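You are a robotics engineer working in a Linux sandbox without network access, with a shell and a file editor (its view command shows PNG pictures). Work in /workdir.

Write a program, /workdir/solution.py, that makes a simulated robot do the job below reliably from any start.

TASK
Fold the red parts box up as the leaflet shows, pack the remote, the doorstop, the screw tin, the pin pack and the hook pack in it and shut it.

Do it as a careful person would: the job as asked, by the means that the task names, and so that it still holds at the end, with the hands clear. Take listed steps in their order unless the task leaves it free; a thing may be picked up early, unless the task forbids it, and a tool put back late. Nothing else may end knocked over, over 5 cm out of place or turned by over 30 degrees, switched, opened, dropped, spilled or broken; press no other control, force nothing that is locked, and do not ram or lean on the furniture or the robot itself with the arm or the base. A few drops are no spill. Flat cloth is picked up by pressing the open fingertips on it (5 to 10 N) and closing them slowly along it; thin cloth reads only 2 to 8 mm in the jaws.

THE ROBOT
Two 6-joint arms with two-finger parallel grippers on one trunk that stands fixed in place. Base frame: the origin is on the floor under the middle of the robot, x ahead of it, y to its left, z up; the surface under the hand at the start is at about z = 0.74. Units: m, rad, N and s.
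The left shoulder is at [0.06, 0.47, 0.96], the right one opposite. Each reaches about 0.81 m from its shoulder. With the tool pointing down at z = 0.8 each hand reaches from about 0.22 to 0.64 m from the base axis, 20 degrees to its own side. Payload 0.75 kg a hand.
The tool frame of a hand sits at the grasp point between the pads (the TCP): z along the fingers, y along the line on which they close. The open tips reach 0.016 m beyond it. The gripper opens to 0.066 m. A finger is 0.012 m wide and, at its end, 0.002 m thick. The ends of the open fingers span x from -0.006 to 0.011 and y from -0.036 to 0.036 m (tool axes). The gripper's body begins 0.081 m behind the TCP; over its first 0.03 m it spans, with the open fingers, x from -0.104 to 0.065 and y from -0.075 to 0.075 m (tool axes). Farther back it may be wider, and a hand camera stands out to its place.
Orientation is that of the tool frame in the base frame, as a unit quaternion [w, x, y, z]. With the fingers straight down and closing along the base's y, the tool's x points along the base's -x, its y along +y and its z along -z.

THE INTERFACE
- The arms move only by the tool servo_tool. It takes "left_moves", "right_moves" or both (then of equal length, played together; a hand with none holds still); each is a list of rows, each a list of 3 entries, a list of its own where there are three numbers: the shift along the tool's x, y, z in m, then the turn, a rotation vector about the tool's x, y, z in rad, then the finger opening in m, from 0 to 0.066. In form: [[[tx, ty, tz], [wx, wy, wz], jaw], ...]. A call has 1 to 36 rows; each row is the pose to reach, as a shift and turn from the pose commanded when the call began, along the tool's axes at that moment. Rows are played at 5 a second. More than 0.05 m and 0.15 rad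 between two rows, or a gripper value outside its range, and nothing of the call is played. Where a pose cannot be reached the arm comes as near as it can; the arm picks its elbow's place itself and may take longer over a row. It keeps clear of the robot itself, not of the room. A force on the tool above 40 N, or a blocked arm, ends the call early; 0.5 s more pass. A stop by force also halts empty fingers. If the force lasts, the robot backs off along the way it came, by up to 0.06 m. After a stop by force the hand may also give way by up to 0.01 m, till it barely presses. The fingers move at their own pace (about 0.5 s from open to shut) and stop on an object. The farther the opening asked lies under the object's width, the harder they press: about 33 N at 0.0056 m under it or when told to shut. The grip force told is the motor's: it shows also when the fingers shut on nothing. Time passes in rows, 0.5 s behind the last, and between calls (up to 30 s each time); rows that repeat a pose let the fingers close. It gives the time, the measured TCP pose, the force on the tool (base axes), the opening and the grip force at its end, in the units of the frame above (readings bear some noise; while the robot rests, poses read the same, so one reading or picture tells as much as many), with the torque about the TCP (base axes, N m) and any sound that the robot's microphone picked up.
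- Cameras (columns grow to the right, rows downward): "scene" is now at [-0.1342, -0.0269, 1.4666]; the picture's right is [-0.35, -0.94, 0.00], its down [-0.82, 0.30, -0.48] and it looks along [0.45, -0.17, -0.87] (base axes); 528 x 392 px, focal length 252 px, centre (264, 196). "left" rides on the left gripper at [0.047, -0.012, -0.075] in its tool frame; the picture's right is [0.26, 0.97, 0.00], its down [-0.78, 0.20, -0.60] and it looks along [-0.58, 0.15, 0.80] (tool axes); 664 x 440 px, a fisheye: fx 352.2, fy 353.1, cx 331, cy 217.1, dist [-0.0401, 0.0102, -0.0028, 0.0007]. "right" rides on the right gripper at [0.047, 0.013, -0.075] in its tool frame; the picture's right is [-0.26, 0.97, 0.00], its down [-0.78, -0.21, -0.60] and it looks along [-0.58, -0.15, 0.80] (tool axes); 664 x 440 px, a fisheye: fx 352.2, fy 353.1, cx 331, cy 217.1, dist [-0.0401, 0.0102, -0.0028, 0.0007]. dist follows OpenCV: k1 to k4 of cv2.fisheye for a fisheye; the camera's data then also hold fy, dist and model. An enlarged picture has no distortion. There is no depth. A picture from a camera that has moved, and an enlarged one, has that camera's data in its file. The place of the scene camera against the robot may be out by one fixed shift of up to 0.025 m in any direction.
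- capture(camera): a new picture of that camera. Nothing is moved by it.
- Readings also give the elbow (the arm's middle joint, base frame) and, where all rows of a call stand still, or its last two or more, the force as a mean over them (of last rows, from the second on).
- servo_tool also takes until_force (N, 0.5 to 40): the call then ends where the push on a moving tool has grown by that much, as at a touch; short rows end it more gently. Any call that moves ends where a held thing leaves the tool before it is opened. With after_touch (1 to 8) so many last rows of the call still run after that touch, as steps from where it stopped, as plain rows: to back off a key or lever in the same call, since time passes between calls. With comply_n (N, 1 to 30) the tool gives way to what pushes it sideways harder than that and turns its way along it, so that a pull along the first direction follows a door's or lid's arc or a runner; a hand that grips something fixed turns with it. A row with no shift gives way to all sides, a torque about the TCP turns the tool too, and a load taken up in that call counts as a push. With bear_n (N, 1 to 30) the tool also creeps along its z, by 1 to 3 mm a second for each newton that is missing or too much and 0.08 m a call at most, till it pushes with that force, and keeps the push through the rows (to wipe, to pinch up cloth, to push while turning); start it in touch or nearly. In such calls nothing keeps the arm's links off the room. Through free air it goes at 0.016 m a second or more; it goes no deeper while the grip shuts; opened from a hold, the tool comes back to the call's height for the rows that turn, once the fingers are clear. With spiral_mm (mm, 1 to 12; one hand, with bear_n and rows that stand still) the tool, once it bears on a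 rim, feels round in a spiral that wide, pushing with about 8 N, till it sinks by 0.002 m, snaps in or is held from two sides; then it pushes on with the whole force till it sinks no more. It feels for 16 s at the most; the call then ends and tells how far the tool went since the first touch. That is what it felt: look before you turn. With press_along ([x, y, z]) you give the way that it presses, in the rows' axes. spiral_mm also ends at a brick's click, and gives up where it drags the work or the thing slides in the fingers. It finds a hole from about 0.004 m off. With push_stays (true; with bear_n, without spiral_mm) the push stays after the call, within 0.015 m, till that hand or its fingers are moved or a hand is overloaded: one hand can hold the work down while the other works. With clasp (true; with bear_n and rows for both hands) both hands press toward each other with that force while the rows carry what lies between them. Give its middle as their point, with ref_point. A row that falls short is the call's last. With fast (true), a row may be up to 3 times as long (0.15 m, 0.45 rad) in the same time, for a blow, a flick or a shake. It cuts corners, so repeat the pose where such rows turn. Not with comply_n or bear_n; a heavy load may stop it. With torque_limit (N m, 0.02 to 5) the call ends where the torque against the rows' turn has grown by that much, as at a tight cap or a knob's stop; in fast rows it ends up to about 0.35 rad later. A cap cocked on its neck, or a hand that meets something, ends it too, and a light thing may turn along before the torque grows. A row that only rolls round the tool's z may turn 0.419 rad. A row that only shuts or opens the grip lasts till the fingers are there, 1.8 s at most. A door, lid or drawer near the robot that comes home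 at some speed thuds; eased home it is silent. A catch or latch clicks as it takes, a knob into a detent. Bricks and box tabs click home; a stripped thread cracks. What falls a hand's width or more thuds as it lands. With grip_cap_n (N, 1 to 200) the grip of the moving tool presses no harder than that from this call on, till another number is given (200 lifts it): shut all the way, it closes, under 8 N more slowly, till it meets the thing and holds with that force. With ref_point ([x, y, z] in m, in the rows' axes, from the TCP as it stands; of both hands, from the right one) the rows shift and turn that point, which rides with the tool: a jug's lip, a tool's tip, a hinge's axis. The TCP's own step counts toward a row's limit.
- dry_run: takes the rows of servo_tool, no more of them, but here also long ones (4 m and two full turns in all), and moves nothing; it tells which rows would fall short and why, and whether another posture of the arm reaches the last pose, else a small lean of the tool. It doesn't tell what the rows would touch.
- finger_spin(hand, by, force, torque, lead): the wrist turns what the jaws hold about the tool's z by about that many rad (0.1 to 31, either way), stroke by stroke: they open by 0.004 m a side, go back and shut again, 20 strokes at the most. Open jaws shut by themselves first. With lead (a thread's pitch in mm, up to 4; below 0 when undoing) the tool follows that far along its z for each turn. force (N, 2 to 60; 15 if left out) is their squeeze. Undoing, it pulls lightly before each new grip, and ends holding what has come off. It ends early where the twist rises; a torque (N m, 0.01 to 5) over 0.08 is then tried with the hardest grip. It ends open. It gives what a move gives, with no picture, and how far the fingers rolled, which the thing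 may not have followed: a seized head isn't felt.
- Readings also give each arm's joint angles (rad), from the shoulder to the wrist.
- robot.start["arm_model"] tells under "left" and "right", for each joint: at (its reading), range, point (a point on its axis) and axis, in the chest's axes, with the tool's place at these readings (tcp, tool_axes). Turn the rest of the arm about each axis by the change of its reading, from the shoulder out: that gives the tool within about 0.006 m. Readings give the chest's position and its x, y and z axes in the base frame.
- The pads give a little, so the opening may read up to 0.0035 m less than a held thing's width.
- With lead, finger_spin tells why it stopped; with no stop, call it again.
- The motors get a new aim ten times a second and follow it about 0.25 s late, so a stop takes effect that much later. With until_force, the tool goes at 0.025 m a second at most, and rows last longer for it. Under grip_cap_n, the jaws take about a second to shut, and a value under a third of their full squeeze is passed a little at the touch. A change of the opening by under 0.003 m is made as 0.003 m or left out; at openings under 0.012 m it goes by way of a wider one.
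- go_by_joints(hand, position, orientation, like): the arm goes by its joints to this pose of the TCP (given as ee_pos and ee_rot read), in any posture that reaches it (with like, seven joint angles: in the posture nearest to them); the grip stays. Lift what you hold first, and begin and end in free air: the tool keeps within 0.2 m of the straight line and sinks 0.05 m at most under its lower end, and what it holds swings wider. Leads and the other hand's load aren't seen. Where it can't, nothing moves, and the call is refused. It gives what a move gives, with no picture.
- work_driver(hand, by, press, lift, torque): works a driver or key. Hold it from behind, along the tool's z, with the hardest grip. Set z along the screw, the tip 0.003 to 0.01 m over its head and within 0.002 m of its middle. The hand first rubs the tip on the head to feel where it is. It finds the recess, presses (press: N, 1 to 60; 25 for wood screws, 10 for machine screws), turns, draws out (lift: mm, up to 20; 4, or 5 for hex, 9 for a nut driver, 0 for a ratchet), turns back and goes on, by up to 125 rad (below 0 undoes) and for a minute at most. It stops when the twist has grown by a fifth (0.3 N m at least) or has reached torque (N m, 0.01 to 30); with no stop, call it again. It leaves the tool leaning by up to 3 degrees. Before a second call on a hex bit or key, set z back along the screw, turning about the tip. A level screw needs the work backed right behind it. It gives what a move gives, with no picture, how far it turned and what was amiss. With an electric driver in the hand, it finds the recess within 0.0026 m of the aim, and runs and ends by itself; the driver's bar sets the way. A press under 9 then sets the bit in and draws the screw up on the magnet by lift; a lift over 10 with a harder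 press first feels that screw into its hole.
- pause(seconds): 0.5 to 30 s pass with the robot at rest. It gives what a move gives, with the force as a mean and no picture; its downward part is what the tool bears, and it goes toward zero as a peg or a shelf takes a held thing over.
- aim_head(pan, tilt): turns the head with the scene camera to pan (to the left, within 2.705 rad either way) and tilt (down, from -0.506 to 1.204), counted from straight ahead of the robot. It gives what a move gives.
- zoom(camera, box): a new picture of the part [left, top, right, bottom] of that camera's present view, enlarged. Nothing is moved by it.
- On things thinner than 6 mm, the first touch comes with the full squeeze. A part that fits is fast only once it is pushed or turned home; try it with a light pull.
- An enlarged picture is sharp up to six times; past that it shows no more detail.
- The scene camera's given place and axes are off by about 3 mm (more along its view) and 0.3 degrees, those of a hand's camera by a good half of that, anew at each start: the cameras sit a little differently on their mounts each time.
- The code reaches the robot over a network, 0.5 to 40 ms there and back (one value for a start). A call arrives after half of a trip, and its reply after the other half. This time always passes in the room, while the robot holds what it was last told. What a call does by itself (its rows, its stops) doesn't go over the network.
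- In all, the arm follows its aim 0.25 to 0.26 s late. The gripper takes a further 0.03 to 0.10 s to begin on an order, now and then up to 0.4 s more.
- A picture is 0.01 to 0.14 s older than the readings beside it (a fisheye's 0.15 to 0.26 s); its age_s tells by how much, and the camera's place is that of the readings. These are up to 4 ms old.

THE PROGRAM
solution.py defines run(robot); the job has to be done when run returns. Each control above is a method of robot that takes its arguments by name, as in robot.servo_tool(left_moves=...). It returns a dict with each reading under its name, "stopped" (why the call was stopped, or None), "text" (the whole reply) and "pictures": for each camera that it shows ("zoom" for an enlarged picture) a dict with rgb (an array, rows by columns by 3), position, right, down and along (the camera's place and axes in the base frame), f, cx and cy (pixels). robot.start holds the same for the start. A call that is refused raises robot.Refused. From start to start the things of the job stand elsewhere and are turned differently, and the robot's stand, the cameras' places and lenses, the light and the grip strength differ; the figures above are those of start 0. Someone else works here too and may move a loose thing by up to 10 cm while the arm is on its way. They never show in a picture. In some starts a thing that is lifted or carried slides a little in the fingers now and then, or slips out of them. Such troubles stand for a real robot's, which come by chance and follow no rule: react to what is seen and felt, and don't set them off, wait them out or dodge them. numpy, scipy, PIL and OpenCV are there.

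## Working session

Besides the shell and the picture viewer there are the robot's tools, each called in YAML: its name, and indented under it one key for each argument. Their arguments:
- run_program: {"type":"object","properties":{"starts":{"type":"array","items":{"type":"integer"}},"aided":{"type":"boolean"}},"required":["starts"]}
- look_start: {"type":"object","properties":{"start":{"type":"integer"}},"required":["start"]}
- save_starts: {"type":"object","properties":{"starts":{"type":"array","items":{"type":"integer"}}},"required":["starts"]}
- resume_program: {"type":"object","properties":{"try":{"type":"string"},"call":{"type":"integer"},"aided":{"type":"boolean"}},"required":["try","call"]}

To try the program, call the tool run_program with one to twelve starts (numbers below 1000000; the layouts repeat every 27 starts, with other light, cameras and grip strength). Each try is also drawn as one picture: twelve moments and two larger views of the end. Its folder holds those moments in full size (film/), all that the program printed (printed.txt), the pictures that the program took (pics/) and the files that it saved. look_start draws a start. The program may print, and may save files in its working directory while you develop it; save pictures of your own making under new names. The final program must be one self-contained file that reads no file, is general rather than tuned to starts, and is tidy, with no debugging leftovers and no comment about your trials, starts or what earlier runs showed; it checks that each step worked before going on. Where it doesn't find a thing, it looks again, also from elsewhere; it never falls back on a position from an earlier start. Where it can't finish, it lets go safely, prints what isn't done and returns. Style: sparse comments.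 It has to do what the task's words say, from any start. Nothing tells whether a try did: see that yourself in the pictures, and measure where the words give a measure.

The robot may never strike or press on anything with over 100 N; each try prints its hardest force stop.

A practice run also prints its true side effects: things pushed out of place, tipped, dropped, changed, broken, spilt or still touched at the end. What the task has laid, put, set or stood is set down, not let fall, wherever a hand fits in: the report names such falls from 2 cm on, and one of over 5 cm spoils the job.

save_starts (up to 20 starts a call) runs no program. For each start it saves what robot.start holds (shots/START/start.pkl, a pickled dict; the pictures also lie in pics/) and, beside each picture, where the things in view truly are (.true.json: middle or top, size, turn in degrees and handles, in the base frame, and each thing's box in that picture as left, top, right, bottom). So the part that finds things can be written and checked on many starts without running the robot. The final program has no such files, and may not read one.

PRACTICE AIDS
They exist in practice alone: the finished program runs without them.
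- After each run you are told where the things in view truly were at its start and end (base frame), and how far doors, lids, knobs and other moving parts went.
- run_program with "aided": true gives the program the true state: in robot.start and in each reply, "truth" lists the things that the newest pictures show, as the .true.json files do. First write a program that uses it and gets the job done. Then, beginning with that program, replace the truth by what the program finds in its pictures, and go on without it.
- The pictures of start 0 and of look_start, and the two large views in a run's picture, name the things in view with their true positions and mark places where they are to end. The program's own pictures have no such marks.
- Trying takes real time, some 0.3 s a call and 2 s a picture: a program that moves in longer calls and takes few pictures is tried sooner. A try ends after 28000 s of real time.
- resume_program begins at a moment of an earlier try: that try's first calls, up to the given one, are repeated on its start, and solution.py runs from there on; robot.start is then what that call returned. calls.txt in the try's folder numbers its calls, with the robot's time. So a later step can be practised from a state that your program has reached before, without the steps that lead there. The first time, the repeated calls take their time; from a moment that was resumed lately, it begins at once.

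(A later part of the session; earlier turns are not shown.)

```bash
cd /workdir && cat src/50_fold.py src/80_job.py
```

```text
WIDE = OPEN + GAP
HOVER = 0.12
PRESS, FIRM = 21, 26
# Angle to which a crease is folded, and where it then comes to rest.
FOLDED, RESTS = [12, 30, 60, 75, 135, 150, 180], [0, 10, 25, 35, 76, 87, 110]
LENGTH = {'near': WALL, 'far': WALL, 'inner': INNER_END - INNER, 'near wing': WING_END - WING, 'far wing': WING_END - WING,
          'flap': FLAP_END - FLAP}


class Section:
    """A panel's cross-section in its crease's frame, as its fold's angle changes."""

    def __init__(self, box, name):
        rim = [(RIM - FRONT, 0), (INNER - RIM, box.angle['top']), (0.003, box.angle['top'] + box.angle['inner'])]
        self.links = rim if name == 'front' else [(LENGTH[name], 0)]

    def least_lean(self, angle, inset):
        """The lean at which the inner finger clears the inner wall, which rides on the front wall."""
        if len(self.links) == 1:
            return 0
        a = angle + self.links[-1][1]
        y, z = self(angle)[1] + (INNER_END - INNER) * np.array([cosd(a), sind(a)])
        return np.degrees(np.arctan2(0.006 - y - inset, z)) - 5

    def __call__(self, angle):
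        """Its outer face, and the corner that a finger's pad takes hold of."""
        p, outer = np.zeros(2), []
        for length, more in self.links:
            a = angle + more
            way, off = np.array([cosd(a), sind(a)]), CARD / 2 * np.array([sind(a), -cosd(a)])
            outer += [p + off + way * t for t in np.linspace(0, length, int(length / 0.0005))]
            p = p + way * length
        return np.array(outer), outer[-1] if len(self.links) > 1 else p - off


def tip_height(lean):
    return CARD / 2 + 0.002 * max(sind(lean), 0)


def in_hand(points, inset, lean):
    """Across and up the fingers, from the tip that stands on the parent panel."""
    p = points - [-inset, tip_height(lean)]
    return p @ [cosd(lean), sind(lean)], p @ [-sind(lean), cosd(lean)]


def gap_for(section, angle, inset, lean):
    outer, end = section(angle)
    across, up = in_hand(np.r_[outer, [end]], inset, lean)
    return np.max((across - up * PAD_SLOPE)[up > min(0, up.max() - 1e-4)])


def rolling_way(section, rest, inset, tilt, most=36):
    """(angle, lean, gap) while the panel's edge sticks to the outer finger and the hand rolls."""
    angles = np.arange(rest, 110, 0.5)
    ends = np.array([section(a)[1] for a in angles])
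    bite = in_hand(ends[0], inset, tilt)[1]
    way = [(angles[abs(in_hand(ends, inset, lean)[1] - bite).argmin()], lean) for lean in np.linspace(tilt, most, 14)]
    return [(angle, lean, gap_for(section, angle, inset, lean)) for angle, lean in way]


def sliding_way(section, rest, inset, target, most=40):
    """(angle, lean, gap) while the closing outer finger pushes the panel over."""
    radius, lean, way = min(0.8 * inset, 0.03), 0, []
    for angle in np.linspace(rest, target, int(abs(target - rest) / 5) + 2):
        if way and angle > 55:
            lean = min(np.degrees(np.arctan2(radius * sind(angle), inset + radius * cosd(angle))), lean + 4.5, most)
        lean = max(lean, section.least_lean(angle, inset)) if way else 0
        across, up = in_hand(section(angle)[1], inset, lean)
        if way and across + up * PAD_SLOPE < 0.002:
            break
        way.append((angle, lean, gap_for(section, angle, inset, lean)))
    return way


def stand(C, inset, lean, gap, rise, flip, side=0):
    """The hand with one fingertip at inset inside the crease C."""
    R = turn(EX, lean) @ turn(EY, side) @ axes(-EZ, flip * EY)
    return C @ pose([0, -inset, tip_height(lean) + rise] - R @ [0.003, -flip * gap / 2, TIP], R)


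def tips_at(p, R):
    return pose(p - R @ [0.003, 0, TIP], R)


def lifted(M, height):
    return pose([0, 0, height]) @ M


def pushing(M, point, force):
    return np.r_[force, np.cross(point - M[:3, 3], force)]


def easiest(arm, *groups):
    """Of (choice, way of poses) pairs, the choice that the arm follows best, with its first joints.
    A later group counts only where the earlier ones are hard to follow."""
    best = (-np.inf,)
    for options in groups:
        best = max([best] + [(*arm.posture(way)[::-1], choice) for choice, way in options], key=lambda o: o[0])
        if best[0] > 0.1:
            break
    if best[0] < 0:
        raise Stopped('a place is out of reach')
    return best[2], best[1]


def withdraw(rig, arm, jaw=OPEN):
    """Open where the hand stands and leave along the fingers."""
    here = arm.goal
    rig.move(arm, [(here, jaw)] * 3, grip_cap_n=200)
    out = here @ pose([0, 0, -0.06])
    rig.move(arm, [out, lifted(out, max(TABLE + HOVER + TIP - out[2, 3], 0))], step=0.02)


def arrive(rig, arm, box, M, q):
    """Travel to M and make sure that the box is still where it was."""
    rig.travel(arm, M, q)
    if showing(zoom_on(rig, box, {}, 0.03), box) > 0.72:
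        return
    now = box.but(box.B, {})
    locate(rig, now, held=NAMES)
    if norm((now.B @ inv(box.B) @ M - M)[:3, 3]) > 0.004 or abs(wrap(yaw_of(now.B) - yaw_of(box.B))) > 0.035:
        box.B = now.B
        raise Stopped('the box has moved')


def pry(rig, box, name, target, hold=0, tilt=-2.5, along=0, hand_over=None):
    """One fingertip stands inside the crease while the other finger takes the panel's edge up and over.
    Returns which way round the hand stood, or None if the panel has not got to its target."""
    arm, section, rest, press = rig.right, Section(box, name), box.angle[name], PRESS
    reach, height = section(rest - 8 * (name != 'front' and 30 < rest < 56))[0][:, 0].max(), section(rest)[0][:, 1].max()
    slack, clear = (0.001, 0.055) if name == 'front' else (0.0055, 0.008)
    inset = min(WIDE - slack - reach, 0.05)
    C, tilt = box.crease(name) @ pose([along, 0, 0]), tilt if rest < 4 else -1
    (flip, swerve), q = easiest(arm, *[[((flip, swerve), [stand(C, inset, 0, WIDE, HOVER, flip)] + [
        stand(C, inset, lean, 0.05, 0, flip, swerve * max(lean, 0)) for lean in (-5, 15, 23, 31, 40)])
        for flip in (1, -1) for swerve in {amount, -amount}] for amount in (0, 0.35, 0.5)])
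    print('flip', flip, swerve)  # dbg
    more_press = 0

    def pressing(lean, gap, under=0., force=None):
        side = swerve * max(lean, 0)
        M = stand(C, inset, lean, min(gap, WIDE), 0.004 * abs(sind(side)), flip, side)
        force = (force or press) + more_press
        return M, gap - GAP - under, pushing(M, apply(C, [0, -inset, 0]), -force * EZ - 2 * C[:3, 1])

    def roll(way, under, force=None, **options):
        rig.move(arm, [pressing(lean, gap, under, force) for _, lean, gap in way], step=0.008, **options)

    outside = inset - (0.0055 - slack) * 1.5
    arrive(rig, arm, box, stand(C, outside, 0, WIDE, HOVER, flip), q)
    rig.move(arm, [(stand(C, outside, tilt, WIDE, rise, flip), OPEN) for rise in (height + clear, 0.008)], step=0.02,
             grip_cap_n=200)
    rig.settle(arm)
    try:
        rig.move(arm, [stand(C, inset, tilt, WIDE, 0.004, flip), pressing(tilt, WIDE, 0, 18)], step=0.004)
        S(rig, arm, C, 'touch', flip)  # dbg
        more_press = np.clip(25 - arm.force[2], -8, 0)
        for rolls in itertools.count():
            if rest > (33 if name == 'front' else 52):
                break
            gap, press = gap_for(section, rest, inset, tilt), PRESS
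            rig.move(arm, [pressing(tilt, gap, gap - gap_for(section, 55, inset, tilt))] * 5, grip_cap_n=12 if rest < 10 else 9)
            S(rig, arm, C, f'pinch {tilt:.1f} {rest:.0f} {gap - GAP:.4f}', flip)  # dbg
            if arm.width + GAP < gap_for(section, 42, inset, tilt) and rest > 15:
                rest = 50
                break
            if rolls == 3:
                raise Stopped('the edge sticks')
            press += np.clip(FIRM - arm.force[2], 0, 14 if rest < 10 else 9)
            if rest < 4:
                more = np.clip(arm.width + GAP - gap, 0.001 - inset, 0.006)
                C, inset = C @ pose([0, more, 0]), inset + more
            way = rolling_way(section, rest, inset, tilt)
            roll(way[:1] * 2 + way, 0.008)
            S(rig, arm, C, 'want %.0f/%.0f/%.4f' % (*way[-1][:2], way[-1][2] - GAP), flip)  # dbg
            slipped = arm.squeeze < 2
            roll([(0, lean, gap + 0.005) for _, lean, gap in way[:1:-3]] + [(0, -1, WIDE)], 0, 15, twist=0.12)
            if slipped and rest < 12:
                raise Stopped('the edge slipped')
            rest, tilt = min(np.interp(way[-1][0] - 3, FOLDED, RESTS), 40), -1
            box.angle[name] = rest
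        way = sliding_way(section, rest, inset, target)
        roll(way + way[-1:], 0.001, PRESS, grip_cap_n=12)
        box.angle[name] = max(rest, np.interp(target, FOLDED, RESTS))
        if hold:
            rig.pause(hold)
        S(rig, arm, C, 'want %.0f/%.0f/%.4f' % (*way[-1][:2], way[-1][2] - GAP), flip)  # dbg
        if hand_over:
            hand_over()
            rig.move(arm, [(stand(C, inset, way[-1][1], WIDE, 0.002, flip), OPEN)] * 2
                     + [stand(C, 0.061, 0, WIDE, rise, flip) for rise in (0.004, 0.072)], grip_cap_n=200)
            return flip
        back = [(0, lean, gap + 0.005) for angle, lean, gap in way[::-2] if angle > way[-1][0] / 2]
        roll(way[-1:] + back + [(0, 5, back[-1][2] + 0.005)], 0, 9, twist=0.12, grip_cap_n=200)
        rig.move(arm, [stand(C, inset, 0, arm.jaw + GAP, rise, flip) for rise in (0.004, HOVER)], step=0.025)
    except Stopped as why:
        print('   pry stopped:', why)  # dbg
        withdraw(rig, arm)
        if hand_over:
            raise
        return None
    S(rig, arm, C, 'left', flip)  # dbg
    return flip


def wall_grip(box, name, along, flip, bite=0.025):
    """The hand on a wall, from above, holding it about upright."""
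    C, angle = box.crease(name), max(box.angle[name], 82)
    up = C[:3, :3] @ [0, cosd(angle), sind(angle)]
    return tips_at(apply(C, [along, 0, 0]) + up * (WALL - bite), axes(-up, flip * C[:3, 1]))


def slide_way(box, M, B):
    """The hand at M takes the box to B, turning it as far from the other things as the way allows."""
    half = between(box.B, B, 1, 9, 2)[0]
    half[1, 3] = min(box.B[1, 3], B[1, 3])
    return [M, half @ inv(box.B) @ M, B @ inv(box.B) @ M]


def shift_box(rig, box, B):
    """Slide the box to B by a standing wall, or else by pressing on its floor."""
    arm, walls = rig.right, [name for name in ('near', 'far') if box.angle[name] > 48]
    grips = [(wall_grip(box, name, 0, flip), max(WALL * cosd(box.angle[name]) - 0.008, 0) * box.crease(name)[:3, 1])
             for name in walls for flip in (1, -1)]
    if not walls:
        B = pose(B[:3, 3], box.B[:3, :3])
        grips = [(tips_at(apply(box.B, [0, -0.06, CARD]), turn(EZ, spin) @ DOWN), np.zeros(3)) for spin in (0, 90, 180, 270)]
    ways = [(slide_way(box, M, B), slant) for M, slant in grips]
    (way, slant), q = easiest(arm, [((way, slant), [way[0] @ pose([0, 0, -0.09])] + way) for way, slant in ways])
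    first, jaw = pose(0.6 * slant) @ way[0], min(0.04 + norm(slant), OPEN)
    arrive(rig, arm, box, lifted(first @ pose([0, 0, -0.05]), 0.05), q)
    rig.move(arm, [(first @ pose([0, 0, -0.04]), jaw), first], grip_cap_n=200)
    if walls:
        rig.move(arm, [(way[0], 0)] * 6, grip_cap_n=18)
        rig.move(arm, [lifted(M, 0.002) for M in way] + way[-1:], step=0.008, twist=0.04)
        rig.settle(arm, 0.004, 1)
        rig.move(arm, [(pose(0.6 * B[:3, :3] @ box.B[:3, :3].T @ slant) @ way[-1], jaw - 0.01)], step=0.004, grip_cap_n=200)
    else:
        pull = 3 * unit(B[:3, 3] - box.B[:3, 3])
        rig.move(arm, [(M, jaw, pushing(M, M[:3, 3], pull * (k > 0) - 8 * EZ)) for k, M in enumerate(way)], step=0.008)
    withdraw(rig, arm, jaw - 0.01)
    box.B = B


def hold_down(rig, box, x):
    """Press the left fingertips on the flat inner wall."""
    arm, p = rig.left, apply(box.B, [x, 0.185, CARD])
    for tilt in (15, 25, 33, 40):
        ways = [[tips_at(p + EZ * rise, leaning(arm, p, tilt, spin)) for rise in (0.1, -0.02, 0)] for spin in (90, -90)]
        (q, ease), way = max(((arm.posture(way), way) for way in ways), key=lambda o: o[0][1] > 0.03)
        if ease > 0.03:
            break
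    arrive(rig, arm, box, way[0], q)
    rig.move(arm, [(lifted(way[2], 0.01), 0.003), (way[2], 0.003, pushing(way[2], p, -13 * EZ))], grip_cap_n=200)


def lift_off(rig, arm, height=0.1):
    rig.move(arm, [arm.goal, lifted(arm.goal, height)], step=0.025)


def ear_grip(box, name, angle, flip, bite=0.015, radius=0.035):
    """The hand on an ear from above, holding its wall about upright."""
    wall, held = PANELS[name][0], Box(box.B)
    held.angle[wall] = np.interp(angle, [0, 60], [90, 85])
    C, up = held.crease(name), held.frames()[wall][:3, :3] @ PANELS[wall][2]
    way, normal = C[:3, :3] @ [0, cosd(angle), sind(angle)], C[:3, :3] @ [0, -sind(angle), cosd(angle)]
    return tips_at(C[:3, 3] + up * (0.0247 - bite) + way * radius, axes(-up, flip * normal))


def fold_ear(rig, box, name, target):
    """Take a standing ear from above and turn it about its crease."""
    arm, rest = rig.right, box.angle[name]
    angles = np.linspace(rest, target, int((target - rest) / 6) + 2)
    ways = [[ear_grip(box, name, a, flip) for a in angles] for flip in (1, -1)]
    way, q = easiest(arm, [(way, [lifted(way[0], HOVER)] + way[::5] + way[-1:]) for way in ways])
    rig.travel(arm, lifted(way[0], 0.08), q)
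    rig.move(arm, [(way[0] @ pose([0, 0, -0.03]), 0.05), way[0]], grip_cap_n=200)
    rig.move(arm, [(way[0], 0)] * 5, grip_cap_n=20)
    print('   grip', arm.width, arm.force, tstr(rig.reply), 'D405', inv(box.B)[:3, :3] @ -way[0][:3, 0])  # dbg
    back = [M for M, a in zip(way, angles) if a > np.interp(target, FOLDED, RESTS)][::-1]
    rig.move(arm, way + way[-1:] * 20 + back, twist=0.12)
    withdraw(rig, arm, 0.025)


# Where the box is kept: while it lies flat, while its front is pressed home, and after that.
FLAT_HOME, PRESS_HOME, HOME = flat_pose(0.385, -0.255, 0), flat_pose(0.39, -0.16, 0), flat_pose(0.39, -0.18, 0)
NEAR_WING_HOME = flat_pose(0.412, -0.18, 0.1)
SIDE_HOMES = {'near': flat_pose(0.42, -0.255, 0), 'far': flat_pose(0.395, -0.255, 0)}


def clear_hands(rig):
    """Let go of everything and put both hands out of the way."""
    for step in (lambda arm: arm.where()[2, 3] < TABLE + 0.11 and withdraw(rig, arm),
                 lambda arm: park(rig, arm), lambda arm: park(rig, arm)):
        for arm in rig.arms:
            with contextlib.suppress(Stopped):
                step(arm)


def repeat(rig, box, what, done, action, unknown={}, tries=8):
    """Try an action till a look at the box shows that it has worked."""
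    for attempt in range(tries):
        if done():
            return
        print('STEP', what, attempt, 't=%.0f' % rig.clock)  # dbg
        try:
            action(attempt)
            park(rig, rig.right)
            locate(rig, box, unknown)
        except Stopped as why:
            print('   stopped:', why)  # dbg
            clear_hands(rig)
            locate(rig, box, unknown)
    if not done():
        raise Failed(what)


def keep_at(rig, box, B, within=0.02):
    def there():
        turned = abs(wrap(yaw_of(box.B) - yaw_of(B))) if max(box.angle['near'], box.angle['far']) > 48 else 0
        return norm(box.B[:3, 3] - B[:3, 3]) < within and turned < 4 * within
    repeat(rig, box, 'the box is not in place', there, lambda _: shift_box(rig, box, B), tries=4)


def raise_panel(rig, box, name, B, enough, first, final, within=0.02):
    targets = [first]

    def action(attempt):
        if max(box.angle['near'], box.angle['far']) > 48 or not can_pry(rig, box, name):
            keep_at(rig, box, B, within)
        half_way = box.angle[name] > 52 and first != final
        target = max(targets[-1] + 5, final) if half_way else first
        if pry(rig, box, name, target, 4 * (target >= final), (-2.5, -2, -3)[attempt % 3]):
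            targets.append(target)
    repeat(rig, box, f'the {name} is not up', lambda: box.angle[name] >= enough and max(targets) >= final, action, {name: (0, 112)}, 20)


def can_pry(rig, box, name):
    C = box.crease(name)
    return any(rig.right.posture([stand(C, 0.009, lean, gap, 0, flip) for lean, gap in ((-5, WIDE), (20, 0.05), (40, 0.05))])[1] > 0.05
               for flip in (1, -1))


def raise_sides(rig, box):
    for name in ('near', 'far') if can_pry(rig, box, 'near') or not can_pry(rig, box, 'far') else ('far', 'near'):
        raise_panel(rig, box, name, SIDE_HOMES[name], 77, 115, 138)


def fold_ears(rig, box):
    keep_at(rig, box, FLAT_HOME, 0.015)
    held = None
    for name, target, x in (('near back ear', 160, -0.07), ('far back ear', 160, -0.07), ('far front ear', 150, -0.07),
                            ('near front ear', 150, 0.07)):
        def action(attempt):
            nonlocal held
            if held != x or rig.left.goal[2, 3] > TABLE + 0.05:
                clear_hands(rig)
                keep_at(rig, box, FLAT_HOME)
                hold_down(rig, box, x)
                held = x
            fold_ear(rig, box, name, min(target + 6 * attempt, 168))
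        repeat(rig, box, f'the {name} is not in', lambda: box.angle[name] > 78, action, {name: (-6, 116)}, 5)
    clear_hands(rig)


def lock_front(rig, box):
    raise_panel(rig, box, 'inner', FLAT_HOME, 84, 125, 170)
    raise_panel(rig, box, 'front', FLAT_HOME, 33, 80, 80)
    save(rig, 'front', box=box.__dict__)  # dbg
    for attempt in range(4):
        try:
            if attempt:
                keep_at(rig, box, FLAT_HOME)
            roll_front(rig, box)
            clicks = press_home(rig, box, PRESS_HOME)
        except Stopped as why:
            print('   stopped:', why)  # dbg
            clear_hands(rig)
            clicks = 0
        locate(rig, box, {'front': (20, 94)})
        if clicks >= 2 and box.angle['front'] > 80:
            box.angle.update(ROLLED)
            box.fixed |= set(ROLLED)
            return
        if box.angle['top'] > 20:
            box.angle.update(SPRUNG)
            locate(rig, box, {'front': (20, 94)})
    raise Failed('the front wall is not locked')


def fold_lid_edges(rig, box):
    raise_panel(rig, box, 'flap', HOME, 52, 118, 118)
    raise_panel(rig, box, 'far wing', HOME, 83, 115, 150)
    raise_panel(rig, box, 'near wing', NEAR_WING_HOME, 83, 115, 150, 0.012)
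    box.fixed |= {'flap', 'far wing', 'near wing'}


def shut_box(rig, box):
    keep_at(rig, box, HOME, 0.015)
    repeat(rig, box, 'the back wall is not up', lambda: box.angle['back'] > 20, lambda _: raise_lid(rig, box), {'back': (0, 70)}, 4)
    save(rig, 'raised', box=box.__dict__)  # dbg

    def action(attempt):
        if box.lid_down() < 160:
            keep_at(rig, box, HOME, 0.015)
            tuck_flap(rig, box, 110 + 3 * attempt)
        press_lid(rig, box)
    repeat(rig, box, 'the lid is not shut', lambda: box.lid_down() > 176, action, {'back': (24, 90), 'lid': (0, 94)}, 6)


STEPS = {'fold the sides up': raise_sides, 'fold the ears in': fold_ears, 'lock the front wall': lock_front,
         'fold the wings and the flap': fold_lid_edges, 'pack the things': pack_things, 'shut the lid': shut_box}


def run(robot):
    robot = Counting(robot)  # dbg
    rig, to_do = Rig(robot), list(STEPS)
    try:
        box = survey(rig)
        save(rig, 'survey', box=box.__dict__)  # dbg
        for what, step in STEPS.items():
            step(rig, box)
            to_do.remove(what)
            save(rig, step.__name__, box=box.__dict__)  # dbg
    except Failed as why:
        print(f'Given up: {why}. Not done: {", ".join(to_do)}.')
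    clear_hands(rig)
```

```bash
cd /workdir && cat src/10_geom.py src/20_arm.py
```

```text
import contextlib
import itertools
import re

import cv2
import numpy as np
from scipy import ndimage
from scipy.spatial.transform import Rotation

TABLE = 0.74
OPEN = 0.066
TIP = 0.016
GAP = 0.002
PAD_SLOPE = np.tan(np.radians(5.5))
EX, EY, EZ = np.eye(3)
inv = np.linalg.inv
norm = np.linalg.norm


class Failed(Exception):
    pass


class Stopped(Failed):
    pass


def skew(a):
    return np.array([[0, -a[2], a[1]], [a[2], 0, -a[0]], [-a[1], a[0], 0]])


def rotvec(v):
    a = norm(v)
    if a < 1e-12:
        return np.eye(3)
    k = skew(np.asarray(v) / a)
    return np.eye(3) + np.sin(a) * k + (1 - np.cos(a)) * k @ k


def logrot(R):
    return Rotation.from_matrix(R).as_rotvec()


def turn(axis, degrees):
    return rotvec(np.asarray(axis, float) * np.radians(degrees))


def pose(p=(0, 0, 0), R=np.eye(3)):
    M = np.eye(4)
    M[:3, :3] = R
    M[:3, 3] = p
    return M


def about(point, axis, degrees):
    R = turn(axis, degrees)
    return pose(point - R @ point, R)


def apply(M, X):
    return np.asarray(X) @ M[:3, :3].T + M[:3, 3]


def unit(v):
    return np.asarray(v, float) / norm(v)


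def axes(z, y):
    z = unit(z)
    y = unit(y - z * np.dot(y, z))
    return np.c_[np.cross(y, z), y, z]


def flat_pose(x, y, yaw):
    return pose([x, y, TABLE], rotvec([0, 0, yaw]))


def yaw_of(M):
    return np.arctan2(M[1, 0], M[0, 0])


def cosd(a):
    return np.cos(np.radians(a))


def sind(a):
    return np.sin(np.radians(a))


def wrap(a, period=2 * np.pi):
    return (a + period / 2) % period - period / 2


def fit(off, x, soft, steps=4):
    """Gauss-Newton on off(x) = (residuals, prior terms); residuals beyond soft count less."""
    x = np.array(x, float)
    for _ in range(steps):
        r, prior = off(x)
        both = np.r_[r, prior]
        J = np.array([np.concatenate(off(x + d)) - both for d in np.eye(len(x)) * 1e-5]).T / 1e-5
        weight = np.r_[1 / (1 + (r / soft) ** 2), np.ones(len(prior))]
        information = J.T @ (J * weight[:, None])
        x -= np.linalg.solve(information + 1e-6 * np.eye(len(x)), J.T @ (weight * both))
    return x, off(x)[0], information


DOWN = axes(-EZ, EY)


class View:
    """A picture with its camera."""

    def __init__(self, pic):
        self.rgb = pic['rgb']
        U, _, V = np.linalg.svd(np.c_[pic['right'], pic['down'], pic['along']])
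        self.M = pose(pic['position'], U @ V)
        self.f = np.array([pic['f'], pic.get('fy', pic['f'])])
        self.c = np.array([pic['cx'], pic['cy']])
        self.k = pic['dist'] if pic.get('model') == 'fisheye' else None
        f = self.rgb.astype(np.float32)
        self.lum = f.mean(2)
        self.red = cv2.GaussianBlur(f[..., 0] - (f[..., 1] + f[..., 2]) / 2, (0, 0), 0.7)
        f = cv2.GaussianBlur(f, (0, 0), 0.6)
        self.tint = (f[..., 0] - f[..., 1]) / (f[..., 0] + f[..., 1] + 15)
        dark = (self.tint < 0.2) & (f[..., 0] < 0.55 * np.percentile(f[..., 0], 75))
        self.dark = ndimage.maximum_filter(ndimage.minimum_filter(dark, 5), 11).astype(np.float32)

    def bend(self, t):
        k, t2 = self.k, t * t
        return t * (1 + t2 * (k[0] + t2 * (k[1] + t2 * (k[2] + t2 * k[3]))))

    def project(self, X, M=None):
        M = self.M if M is None else M
        d = (X - M[:3, 3]) @ M[:3, :3]
        if self.k is None:
            s = 1 / np.maximum(d[..., 2], 1e-3)
        else:
            r = np.maximum(np.hypot(d[..., 0], d[..., 1]), 1e-9)
            s = self.bend(np.minimum(np.arctan2(r, d[..., 2]), 1.6)) / r
        return d[..., :2] * s[..., None] * self.f + self.c

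    def rays(self, uv):
        m = (np.asarray(uv, float) - self.c) / self.f
        r = np.maximum(norm(m, axis=-1, keepdims=True), 1e-9)
        t = np.arctan(r) if self.k is None else r
        for _ in range(0 if self.k is None else 6):
            t = t + r - self.bend(t)
        return np.concatenate([m / r * np.sin(t), np.cos(t)], -1) @ self.M[:3, :3].T

    def on_plane(self, uv, z):
        d = self.rays(uv)
        return self.M[:3, 3] + d * (z - self.M[2, 3]) / d[..., 2:]

    def holds(self, uv, margin=0):
        h, w = self.lum.shape
        return (uv[..., 0] > margin) & (uv[..., 0] < w - margin) & (uv[..., 1] > margin) & (uv[..., 1] < h - margin)

    def warp(self, X):
        uv = self.project(X).astype(np.float32)
        return cv2.remap(self.rgb, uv[..., 0] - 0.5, uv[..., 1] - 0.5, cv2.INTER_LINEAR), self.holds(uv, 1)


def sample(image, uv):
    return ndimage.map_coordinates(image, [uv[..., 1] - 0.5, uv[..., 0] - 0.5], order=1, mode='nearest')


JOINTS = [0, 1, 3, 4, 5, 6]
STRAIGHT, WRIST_STRAIGHT = 0.3, 0.15
BODY_FRONT = 0.232
STIFFNESS = np.array([50, 265, 227, 60, 70, 20])
NO_PUSH = np.zeros(6)
# Joint offsets, tool shift and turn, base shift and turn, sag under gravity.
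ERROR_SPREAD = np.array([.02, .015, .015, .04, .04, .03] + [.003] * 3 + [.015] * 3 + [.01] * 3 + [.006] * 3
                        + [.03, .03, .12, .12])


def finger_outline():
    """Points on the outline of the open fingers, with the way along it and the way out."""
    rows = []
    for side in (-1, 1):
        for back in np.arange(0.002, 0.023, 0.002):
            y = side * (0.0325 + back * PAD_SLOPE)
            rows.append([[-0.0005 - 0.35 * back, y, TIP - back], [0.35, -side * PAD_SLOPE, 1], -EX])
            rows.append([[0.009 + 0.32 * back, y, TIP - back], [-0.32, -side * PAD_SLOPE, 1], EX])
        rows += [[[x, side * 0.0326, 0.015], EX, EZ] for x in np.arange(0, 0.007, 0.001)]
    return np.array(rows).transpose(1, 0, 2)


def across_edge(view, M, X, along, out):
    """Pixels of edge points and their outward normals in the picture."""
    uv = view.project(X, M)
    d = view.project(X + 1e-3 * along, M) - uv
    n = np.c_[d[:, 1], -d[:, 0]] / (norm(d, axis=1)[:, None] + 1e-9)
    return uv, n * np.sign(((view.project(X + 1e-3 * out, M) - uv) * n).sum(1))[:, None]


def mount_error(view):
    """How far a hand's camera sits from its given place, from the open fingers in its picture."""
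    X, along, out = finger_outline()
    lum, shift = cv2.GaussianBlur(view.lum, (0, 0), 0.7), np.zeros(3)
    for reach in (16, 10, 6, 4, 3):
        uv, n = across_edge(view, pose(shift) @ view.mount, X, along, out)
        s = np.arange(-reach - 1, reach + 1.1, 0.25)
        line = sample(lum, uv[:, None] + s[None, :, None] * n[:, None])
        rise = line[:, 8:] - line[:, :-8]
        contrast = rise / (line[:, :-8] + 30)
        rise[abs(np.arange(rise.shape[1]) - contrast.argmax(1)[:, None]) > 6] = 0
        found, good = uv + s[rise.argmax(1) + 4, None] * n, contrast.max(1) > 0.25
        shift, left, _ = fit(lambda x: (((view.project(X, pose(x) @ view.mount) - found) * n).sum(1)[good], x / 0.001),
                             shift, reach / 5, 2)
    return shift if (abs(left) < 0.8).sum() > 0.7 * len(X) else None


class Arm:
    """Kinematics of one arm, with the errors of its readings and the lag of its soft joints."""

    def __init__(self, name, start):
        m = start['arm_model'][name]
        chest = np.array(start['chest position'])
        self.name = name
        self.at = np.array(m['at'])[JOINTS]
        self.points = np.array(m['point'])[JOINTS] + chest
        self.axes = np.array([unit(m['axis'][j]) for j in JOINTS])
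        self.limits = np.array(m['range'])[JOINTS]
        self.cross = [(skew(a), skew(a) @ skew(a)) for a in self.axes]
        U, _, V = np.linalg.svd(np.array(m['tool_axes']).T)
        self.home = pose(np.array(m['tcp']) + chest, U @ V)
        self.error = np.zeros(len(ERROR_SPREAD))
        self.lag = np.array([[0, .0022], [.045, .012], [.026, .008], [.03, .003], [.035, .003], [0, .003]])
        self.lag_notes = []
        self.mount_errors = []
        self.slide = np.zeros(6)
        self.trim = np.zeros(6)
        self.read(start)
        self.jaw = min(max(self.width, 0), OPEN)
        self.restart()

    def read(self, reply):
        self.q = np.array(reply[self.name + '_joint angles'])[JOINTS]
        w, x, y, z = reply[self.name + '_ee_rot']
        self.reading = pose(reply[self.name + '_ee_pos'], Rotation.from_quat([x, y, z, w]).as_matrix())
        M, J, _, _ = self.chain(self.q)
        off = np.r_[self.reading[:3, 3] - M[:3, 3], 0.1 * logrot(self.reading[:3, :3] @ M[:3, :3].T)]
        J[3:] *= 0.1
        self.q = self.q + np.linalg.solve(J.T @ J + 0.03 * np.eye(6), J.T @ off)
        self.width = reply[self.name + '_grip_width']
        self.squeeze = reply[self.name + '_finger_force']
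        self.force = np.array(reply[self.name + '_ft_force'])

    def restart(self):
        self.command = self.aim(self.q, np.zeros(6))
        self.q_goal = self.q.copy()
        self.goal = self.where()
        self.push = NO_PUSH

    def chain(self, q):
        R, p = np.eye(3), np.zeros(3)
        A, P = np.empty((6, 3)), np.empty((6, 3))
        for j, d in enumerate(q - self.at):
            A[j], P[j] = R @ self.axes[j], R @ self.points[j] + p
            R = R @ (np.eye(3) + np.sin(d) * self.cross[j][0] + (1 - np.cos(d)) * self.cross[j][1])
            p = P[j] - R @ self.points[j]
        M = pose(p, R) @ self.home
        return M, np.r_[np.cross(A, M[:3, 3] - P).T, A.T], A, P

    def levers(self, q):
        M, _, A, P = self.chain(q)
        d = M[:3, 3] - 0.12 * M[:3, 2] - P
        d[1] = 0.7 * d[1] + 0.6 * (P[2] - P[1])
        return (A[:, 1] * d[:, 0] - A[:, 0] * d[:, 1]) * [0, 1, 1, 1, 1, 0]

    def true_pose(self, q, error=None, levers=None):
        e = self.error if error is None else error
        levers = self.levers(q) if levers is None else levers
        M = self.chain(q + e[:6] + np.r_[0, e[18:], 0] * levers)[0] @ pose(e[6:9], rotvec(e[9:12]))
        R = rotvec(e[15:18])
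        return pose(e[12:15] + self.points[1] - R @ self.points[1], R) @ M

    def where(self):
        return self.true_pose(self.q)

    def camera(self, view):
        return pose(np.median(self.mount_errors or [np.zeros(3)], axis=0)) @ view.mount

    def solve(self, M, q):
        """Joint readings at which the tool truly is at M, and by how much that falls short."""
        for _ in range(40):
            F = self.true_pose(q)
            off = np.r_[M[:3, 3] - F[:3, 3], 0.3 * logrot(M[:3, :3] @ F[:3, :3].T)]
            miss = norm(off)
            if miss < 5e-5:
                break
            J = self.chain(q + self.error[:6])[1]
            J[3:] *= 0.3
            step = np.linalg.solve(J.T @ J + (1e-6 + 0.02 * miss ** 2) * np.eye(6), J.T @ off)
            q = np.clip(q + step * min(1, 0.4 / abs(step).max()), self.limits[:, 0], self.limits[:, 1])
        return q, miss

    def posture(self, way):
        """Joints in which to begin a way of poses, and its ease: below zero where it cannot be followed."""
        d = way[0][:3, 3] - self.points[0]
        q = np.array([np.arctan2(d[1], d[0]) * self.axes[0, 2], 0.6, 1.5, 0, 1, 0])
        R = self.chain(q)[0][:3, :3].T @ way[0][:3, :3]
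        q[5] = np.arctan2(R[1, 0] - R[0, 1], R[0, 0] + R[1, 1]) * np.sign(self.axes[5] @ self.home[:3, 2])
        first, ease = None, 1
        for M in way[:1] + [M for A, B in zip(way, way[1:]) for M in between(A, B, 0.04, 0.2)]:
            q, miss = self.solve(M, q)
            first = q if first is None else first
            room = np.minimum(q - self.limits[:, 0], self.limits[:, 1] - q).min()
            tips = apply(self.chain(q)[0], [[0, y, TIP] for y in (-OPEN / 2, OPEN / 2)])
            if tips[:, 2].min() < TABLE + 0.03:
                room = min(room, 20 * (tips[:, 0].min() - BODY_FRONT))
            ease = min(ease, room, q[2] - STRAIGHT, abs(q[4]) - WRIST_STRAIGHT) if miss < 0.001 else min(ease, -0.1 - miss)
            if ease < -0.1:
                break
        return first, ease

    def aim(self, q, slide, push=NO_PUSH):
        """The command that brings the joints to q while the tool pushes with a force and a torque."""
        bent = self.chain(q)[1].T @ push / STIFFNESS
        return self.chain(q - self.lag[:, 0] * self.levers(q) + self.lag[:, 1] * slide + self.trim + bent)[0]

    def note_lag(self):
        """Refit gravity sag and friction from where a free move came to rest."""
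        X = np.c_[self.levers(self.q_goal), -self.slide]
        self.lag_notes.append((X, self.q - self.q_goal - self.trim + (X * self.lag).sum(1), self.lag.copy()))
        X, y, lags = map(np.array, zip(*self.lag_notes))
        weight = 0.004 / np.array([0.015, 0.003])
        for j in range(6):
            A = np.r_[X[:, j], np.diag(weight)]
            self.lag[j] = np.linalg.lstsq(A, np.r_[y[:, j], weight * lags[0, j]], rcond=None)[0]


def between(A, B, step, twist, least=1):
    d = logrot(A[:3, :3].T @ B[:3, :3])
    n = max(1, int(np.ceil(max(norm(B[:3, 3] - A[:3, 3]) / step, norm(d) / twist, least) - 1e-6)))
    return [pose(A[:3, 3] + (B[:3, 3] - A[:3, 3]) * k / n, A[:3, :3] @ rotvec(d * k / n)) for k in range(1, n + 1)]


class Rig:
    """The robot, moved in true poses."""

    def __init__(self, robot):
        self.robot = robot
        self.left, self.right = self.arms = [Arm(name, robot.start) for name in ('left', 'right')]
        self.scene_shift = np.eye(4)
        self.clicks = 0

    def ask(self, call, **arguments):
        try:
            reply = getattr(self.robot, call)(**arguments)
        except self.robot.Refused as why:
            raise Stopped(str(why))
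        self.reply, self.clock = reply, reply['clock']  # dbg
        self.clicks += str(reply.get('heard')).count('click')
        for arm in self.arms:
            arm.read(reply)
        return reply

    def travel(self, arm, M, q):
        """Free move by the joints to M, in the posture nearest to q."""
        q, miss = arm.solve(M, q)
        if miss > 0.002:
            raise Stopped('a pose is out of reach')
        arm.slide, arm.trim = np.clip((q - arm.q) / 0.02, -1, 1), np.zeros(6)
        aim = arm.aim(q, arm.slide)
        x, y, z, w = Rotation.from_matrix(aim[:3, :3]).as_quat()
        why = self.ask('go_by_joints', hand=arm.name, position=aim[:3, 3].tolist(), orientation=[w, x, y, z],
                       like=np.insert(q, 2, 0).tolist())['stopped']
        arm.command, arm.goal, arm.q_goal, arm.push = aim, M, q, NO_PUSH
        if why:
            self.give_up(why)

    def give_up(self, why):
        for arm in self.arms:
            arm.restart()
        raise Stopped(why)

    def plan(self, arm, way, step, twist):
        rows, A, jaw, q, slide, push = [], arm.goal, arm.jaw, arm.q_goal, arm.slide, arm.push
        for item in way:
            B, to_jaw, to_push = (*item, NO_PUSH)[:3] if isinstance(item, tuple) else (item, jaw, NO_PUSH)
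            line = between(A, B, step, twist, norm(to_push[:3] - push[:3]) / 7)
            for k, M in enumerate(line):
                q_next, miss = arm.solve(M, q)
                if miss > 0.004:
                    raise Stopped('a pose is out of reach')
                slide = np.clip(slide * 0.985 + (q_next - q) / 0.003, -1, 1)
                q, t = q_next, (k + 1) / len(line)
                now = push + (to_push - push) * t
                rows.append((arm.aim(q, slide, now), np.clip(jaw + (to_jaw - jaw) * t, 0, OPEN), M, q, slide, now))
            A, jaw, push = B, to_jaw, to_push
        return rows

    def play(self, plans, carrying=False, **options):
        """Send the planned rows. Card that slides out of the fingers stops a call; the rest is then sent again."""
        while any(plans.values()):
            moves = {}
            for arm, rows in plans.items():
                steps = [(inv(arm.command) @ row[0], row[1]) for row in rows[:36]]
                moves[arm.name + '_moves'] = [[S[:3, 3].tolist(), logrot(S[:3, :3]).tolist(), float(jaw)] for S, jaw in steps]
            why = self.ask('servo_tool', **moves, **options)['stopped']
            for arm, rows in plans.items():
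                arm.command, arm.jaw, arm.goal, arm.q_goal, arm.slide, arm.push = rows[:36][-1]
            if not why:
                plans = {arm: rows[36:] for arm, rows in plans.items()}
            elif carrying or 'left the tool' not in why:
                self.give_up(why)
            else:
                for arm in self.arms:
                    arm.command = arm.aim(arm.q, np.zeros(6))
                    if arm not in plans and arm.push.any():
                        push, arm.push = arm.push, NO_PUSH
                        self.move(arm, [(arm.goal, arm.jaw, push)] * 2)
                k = int(re.search(r'row (\d+)', why).group(1)) - 1
                n = max(len(between(arm.command, rows[k][0], 0.015, 0.08)) for arm, rows in plans.items())
                plans = {arm: [(M, *rows[k][1:]) for M in between(arm.command, rows[k][0], 1, 1, n)] + rows[k + 1:]
                         for arm, rows in plans.items()}

    def move(self, arm, way, step=0.015, twist=0.08, **options):
        """Lead the tool through poses or (pose, opening, push) tuples."""
        self.play({arm: self.plan(arm, way, step, twist)}, **options)

    def move_both(self, left_way, right_way):
        """Lead both tools through ways of equal length, one row a step."""
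        self.play({arm: self.plan(arm, way, 1, 1) for arm, way in zip(self.arms, (left_way, right_way))})

    def pause(self, seconds):
        self.ask('pause', seconds=seconds)

    def settle(self, arm, within=0.001, tries=3):
        """In free air: trim the aim until the tool rests at its goal."""
        for _ in range(tries):
            if norm(apply(arm.where(), EZ * TIP) - apply(arm.goal, EZ * TIP)) < within:
                return
            off = arm.q_goal - arm.q
            arm.trim = np.clip(arm.trim + 0.8 * off, -0.02, 0.02)
            arm.slide = np.clip(arm.slide + off / 0.003, -1, 1)
            self.move(arm, [arm.goal])

    def hand_view(self, arm):
        view = View(self.robot.capture(camera=arm.name)['pictures'][arm.name])
        view.arm, view.q = arm, arm.q.copy()
        view.mount = inv(arm.chain(arm.q)[0]) @ view.M
        if arm.width > OPEN - 0.0005 and len(arm.mount_errors) < 9:
            arm.mount_errors += [e for e in [mount_error(view)] if e is not None]
        view.M = arm.where() @ arm.camera(view)
        return view

    def aim_head(self, X):
        d = X - self.robot.start['pictures']['scene']['position']
        self.ask('aim_head', pan=float(np.arctan2(d[1], d[0])), tilt=float(np.arctan2(-d[2], norm(d[:2]))))
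        return self.scene_view()

    def scene_view(self):
        self.wide = View(self.robot.capture(camera='scene')['pictures']['scene'])
        self.wide.M = self.scene_shift @ self.wide.M
        self.wide.given = inv(self.scene_shift) @ self.wide.M
        return self.wide

    def zoom(self, X, margin=4):
        """Enlarged scene picture that holds the points X."""
        uv = self.wide.project(np.asarray(X), self.scene_shift @ self.wide.given)
        h, w = self.wide.lum.shape
        half = min(max(np.max(np.ptp(uv, axis=0) / [w, h]) / 2 + margin / w, 1 / 12), 0.5) * np.array([w, h])
        middle = np.clip((uv.min(0) + uv.max(0)) / 2, half, [w, h] - half)
        reply = self.robot.zoom(camera='scene', box=[int(round(v)) for v in (*(middle - half), *(middle + half))])
        self.last = reply  # dbg
        view = View(reply['pictures']['zoom'])
        view.arm, view.given = None, view.M
        view.M = self.scene_shift @ view.M
        return view
```

```bash
cd /workdir && ls runs/082_start57 runs/082_start57/film; ls runs/082_start57/pics | tr '\n' ' '; sed -n 95,235p runs/082_start57/calls.txt | cut -c1-170; cat runs/082_start57/printed.txt
```

```text
runs/082_start57:
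calls.txt
film
film.png
pics
printed.txt
solution.py

runs/082_start57/film:
00_0s.png
01_15s.png
02_32s.png
03_53s.png
04_72s.png
05_89s.png
06_127s.png
07_151s.png
08_189s.png
09_235s.png
10_276s.png
11_324s.png
000_left.json 000_left.png 000_right.json 000_right.png 000_scene.json 000_scene.png 005_scene.json 005_scene.png 006_zoom.json 006_zoom.png 009_right.json 009_right.png 013_right.json 013_right.png 016_right.json 016_right.png 020_right.json 020_right.png 023_right.json 023_right.png 027_right.json 027_right.png 030_right.json 030_right.png 034_right.json 034_right.png 037_right.json 037_right.png 041_scene.json 041_scene.png 042_zoom.json 042_zoom.png 045_left.json 045_left.png 049_left.json 049_left.png 052_left.json 052_left.png 056_left.json 056_left.png 059_left.json 059_left.png 063_left.json 063_left.png 066_left.json 066_left.png 070_left.json 070_left.png 073_scene.json 073_scene.png 074_zoom.json 074_zoom.png 076_zoom.json 076_zoom.png 088_zoom.json 088_zoom.png 091_zoom.json 091_zoom.png 106_zoom.json 106_zoom.png 108_zoom.json 108_zoom.png 134_zoom.json 134_zoom.png 136_zoom.json 136_zoom.png 146_zoom.json 146_zoom.png 149_zoom.json 149_zoom.png 162_zoom.json 162_zoom.png 164_zoom.json 164_zoom.png 173_zoom.json 173_zoom.png 175_zoom.json 175_zoom.png 189_zoom.json 189_zoom.png 191_zoom.json 191_zoom.png 201_zoom.json 201_zoom.png 203_zoom.json 203_zoom.png 217_zoom.json 217_zoom.png 219_zoom.json 219_zoom.png 230_zoom.json 230_zoom.png 232_zoom.json 232_zoom.png 253_zoom.json 253_zoom.png 256_zoom.json 256_zoom.png 257_zoom.json 257_zoom.png 258_zoom.json 258_zoom.png 259_zoom.json 259_zoom.png 95 102.5 s servo_tool
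96 103.2 s servo_tool
97 104.6 s servo_tool
98 106.1 s servo_tool
99 114.7 s servo_tool
100 117.1 s servo_tool
101 118.6 s servo_tool
102 127.2 s servo_tool
103 129.6 s servo_tool
104 131.1 s servo_tool
105 134.9 s servo_tool
106 137.4 s servo_tool
107 139.0 s servo_tool
108 143.2 s servo_tool
109 147.1 s servo_tool
110 149.0 s servo_tool
111 150.9 s go_by_joints
112 150.9 s zoom
113 153.2 s go_by_joints
114 153.3 s zoom
115 155.2 s servo_tool
116 157.0 s servo_tool
117 160.3 s servo_tool
118 161.1 s servo_tool
119 162.2 s servo_tool
120 163.3 s servo_tool
121 164.9 s servo_tool
122 167.2 s go_by_joints
123 167.2 s zoom
124 169.6 s go_by_joints
125 169.6 s zoom
126 171.6 s servo_tool
127 172.3 s servo_tool
128 173.0 s servo_tool
129 173.8 s servo_tool
130 175.1 s servo_tool
131 179.3 s servo_tool
132 183.8 s pause
133 187.2 s servo_tool
134 189.1 s servo_tool
135 191.2 s go_by_joints
136 191.2 s zoom
137 193.8 s go_by_joints
138 193.8 s zoom
139 195.8 s servo_tool
140 197.6 s servo_tool
141 199.7 s servo_tool
142 200.9 s servo_tool
143 202.1 s servo_tool
144 203.6 s servo_tool
145 205.9 s go_by_joints
146 205.9 s zoom
147 208.1 s go_by_joints
148 208.2 s zoom
149 210.1 s servo_tool
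150 210.9 s servo_tool
151 211.6 s servo_tool
152 212.3 s servo_tool
153 213.7 s servo_tool
154 215.2 s servo_tool
155 219.2 s servo_tool
156 222.0 s servo_tool
157 223.5 s servo_tool
158 225.2 s servo_tool
159 227.1 s go_by_joints
160 227.1 s zoom
161 229.4 s go_by_joints
162 229.4 s zoom
163 231.4 s servo_tool
164 232.1 s servo_tool
165 232.9 s servo_tool
166 233.6 s servo_tool
167 234.9 s servo_tool
168 236.0 s servo_tool
169 237.8 s servo_tool
170 239.6 s go_by_joints
171 239.6 s zoom
172 242.0 s go_by_joints
173 242.0 s zoom
174 244.0 s servo_tool
175 244.7 s servo_tool
176 245.4 s servo_tool
177 246.2 s servo_tool
178 247.5 s servo_tool
179 249.1 s servo_tool
180 253.1 s servo_tool
181 255.9 s servo_tool
182 257.5 s servo_tool
183 259.2 s servo_tool
184 261.1 s go_by_joints
185 261.1 s zoom
186 263.5 s go_by_joints
187 263.5 s zoom
188 265.5 s servo_tool
189 266.2 s servo_tool
190 267.6 s servo_tool
191 269.1 s servo_tool
192 273.6 s servo_tool
193 276.4 s servo_tool
194 277.7 s servo_tool
195 279.4 s servo_tool
196 281.3 s go_by_joints
197 281.4 s zoom
198 283.7 s go_by_joints
199 283.7 s zoom
200 285.7 s servo_tool
201 286.5 s servo_tool
202 287.3 s servo_tool
203 288.0 s servo_tool
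204 289.4 s servo_tool
205 290.9 s servo_tool
206 295.4 s servo_tool
207 298.2 s servo_tool
208 299.7 s servo_tool
209 303.7 s servo_tool
210 306.4 s servo_tool
211 308.0 s servo_tool
212 312.5 s servo_tool
213 315.0 s servo_tool
214 316.8 s servo_tool
215 318.3 s servo_tool
216 320.1 s servo_tool
217 321.9 s go_by_joints
218 322.0 s zoom
219 323.3 s go_by_joints
220 323.3 s zoom
221 323.6 s zoom
222 324.0 s zoom
223 324.3 s zoom
Given up: the box is not in place. Not done: fold the sides up, fold the ears in, lock the front wall, fold the wings and the flap, pack the things, shut the lid.
```

View /workdir/runs/082_start57/film.png

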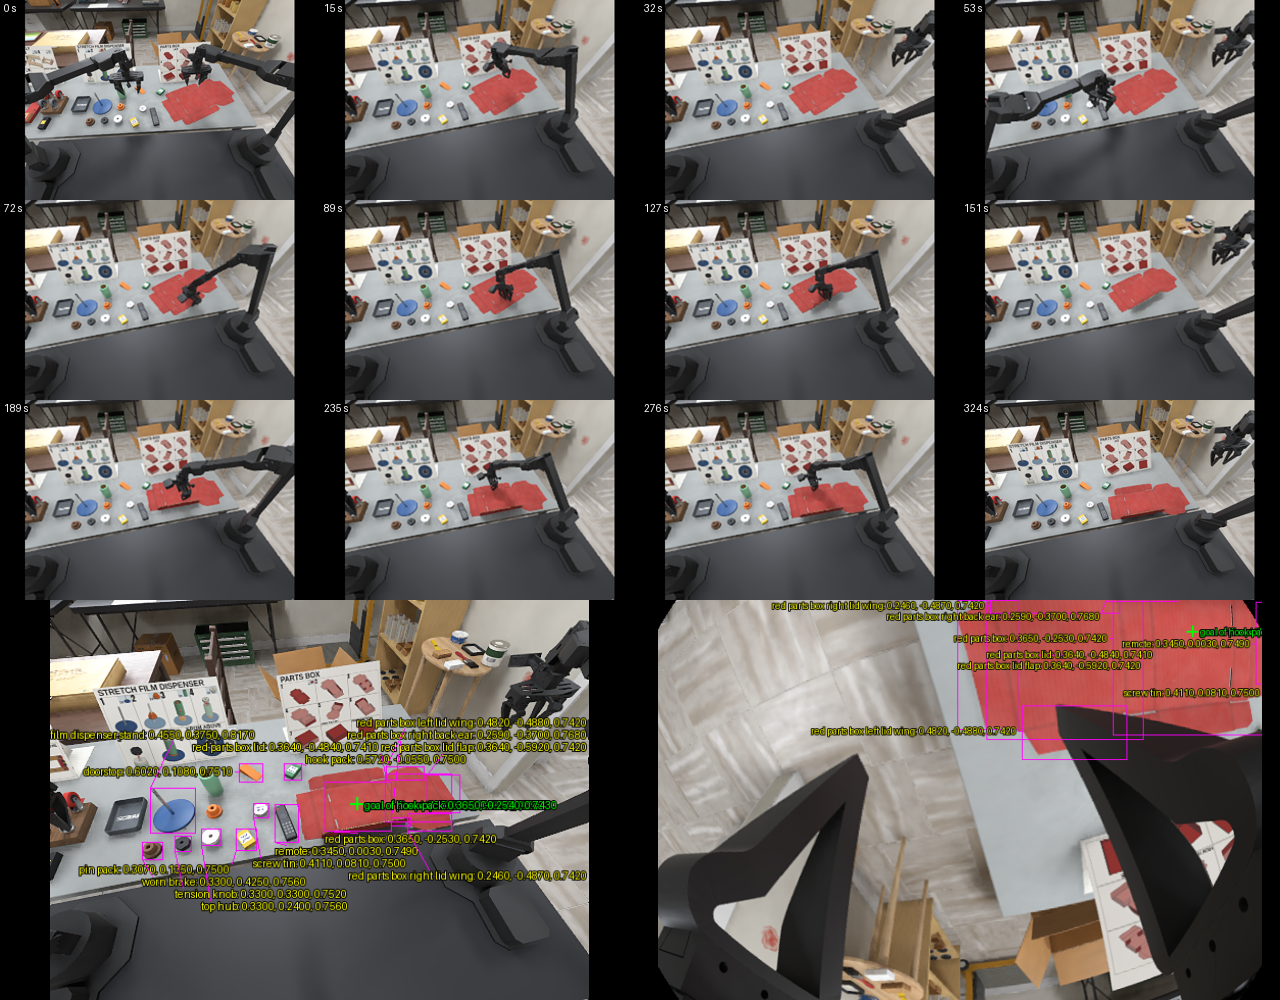

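```bash
cd /workdir && cd runs/082_start57/pics && python3 ../../../mont.py 3 146_zoom.png 162_zoom.png 173_zoom.png 189_zoom.png 191_zoom.png 201_zoom.png 203_zoom.png 217_zoom.png 230_zoom.png 232_zoom.png 253_zoom.png 256_zoom.png; cat ../../../mont.py; cd ..; sed -n 1,95p calls.txt | awk '{printf "%s:%s ", $1,$4}'
```

```text
import sys
from PIL import Image, ImageDraw
import os
cols=int(sys.argv[1]); files=sys.argv[2:]
ims=[Image.open(f).convert('RGB') for f in files]
w=max(i.width for i in ims);h=max(i.height for i in ims)
rows=(len(ims)+cols-1)//cols
M=Image.new('RGB',(w*cols,h*rows))
for k,(i,f) in enumerate(zip(ims,files)):
    ImageDraw.Draw(i).text((3,3),os.path.basename(f),fill=(255,255,0))
    M.paste(i,((k%cols)*w,(k//cols)*h))
if M.width>1800:
    M=M.resize((1800,int(M.height*1800/M.width)),Image.LANCZOS)
M.save('/tmp/m.png')
1:go_by_joints 2:go_by_joints 3:aim_head 4:capture 5:zoom 6:go_by_joints 7:servo_tool 8:capture 9:go_by_joints 10:servo_tool 11:capture 12:go_by_joints 13:servo_tool 14:capture 15:go_by_joints 16:servo_tool 17:capture 18:go_by_joints 19:servo_tool 20:capture 21:go_by_joints 22:servo_tool 23:capture 24:go_by_joints 25:servo_tool 26:capture 27:go_by_joints 28:servo_tool 29:capture 30:go_by_joints 31:servo_tool 32:capture 33:go_by_joints 34:aim_head 35:capture 36:zoom 37:go_by_joints 38:servo_tool 39:capture 40:go_by_joints 41:servo_tool 42:capture 43:go_by_joints 44:servo_tool 45:capture 46:go_by_joints 47:servo_tool 48:capture 49:go_by_joints 50:servo_tool 51:capture 52:go_by_joints 53:servo_tool 54:capture 55:go_by_joints 56:servo_tool 57:capture 58:go_by_joints 59:servo_tool 60:capture 61:go_by_joints 62:aim_head 63:capture 64:zoom 65:go_by_joints 66:zoom 67:servo_tool 68:servo_tool 69:servo_tool 70:servo_tool 71:servo_tool 72:servo_tool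 73:servo_tool 74:servo_tool 75:go_by_joints 76:zoom 77:go_by_joints 78:zoom 79:servo_tool 80:servo_tool 81:servo_tool 82:servo_tool 83:servo_tool 84:servo_tool 85:servo_tool 86:servo_tool 87:servo_tool 88:servo_tool 89:go_by_joints 90:zoom 91:go_by_joints 92:zoom 93:servo_tool 94:servo_tool 95:servo_tool 
```

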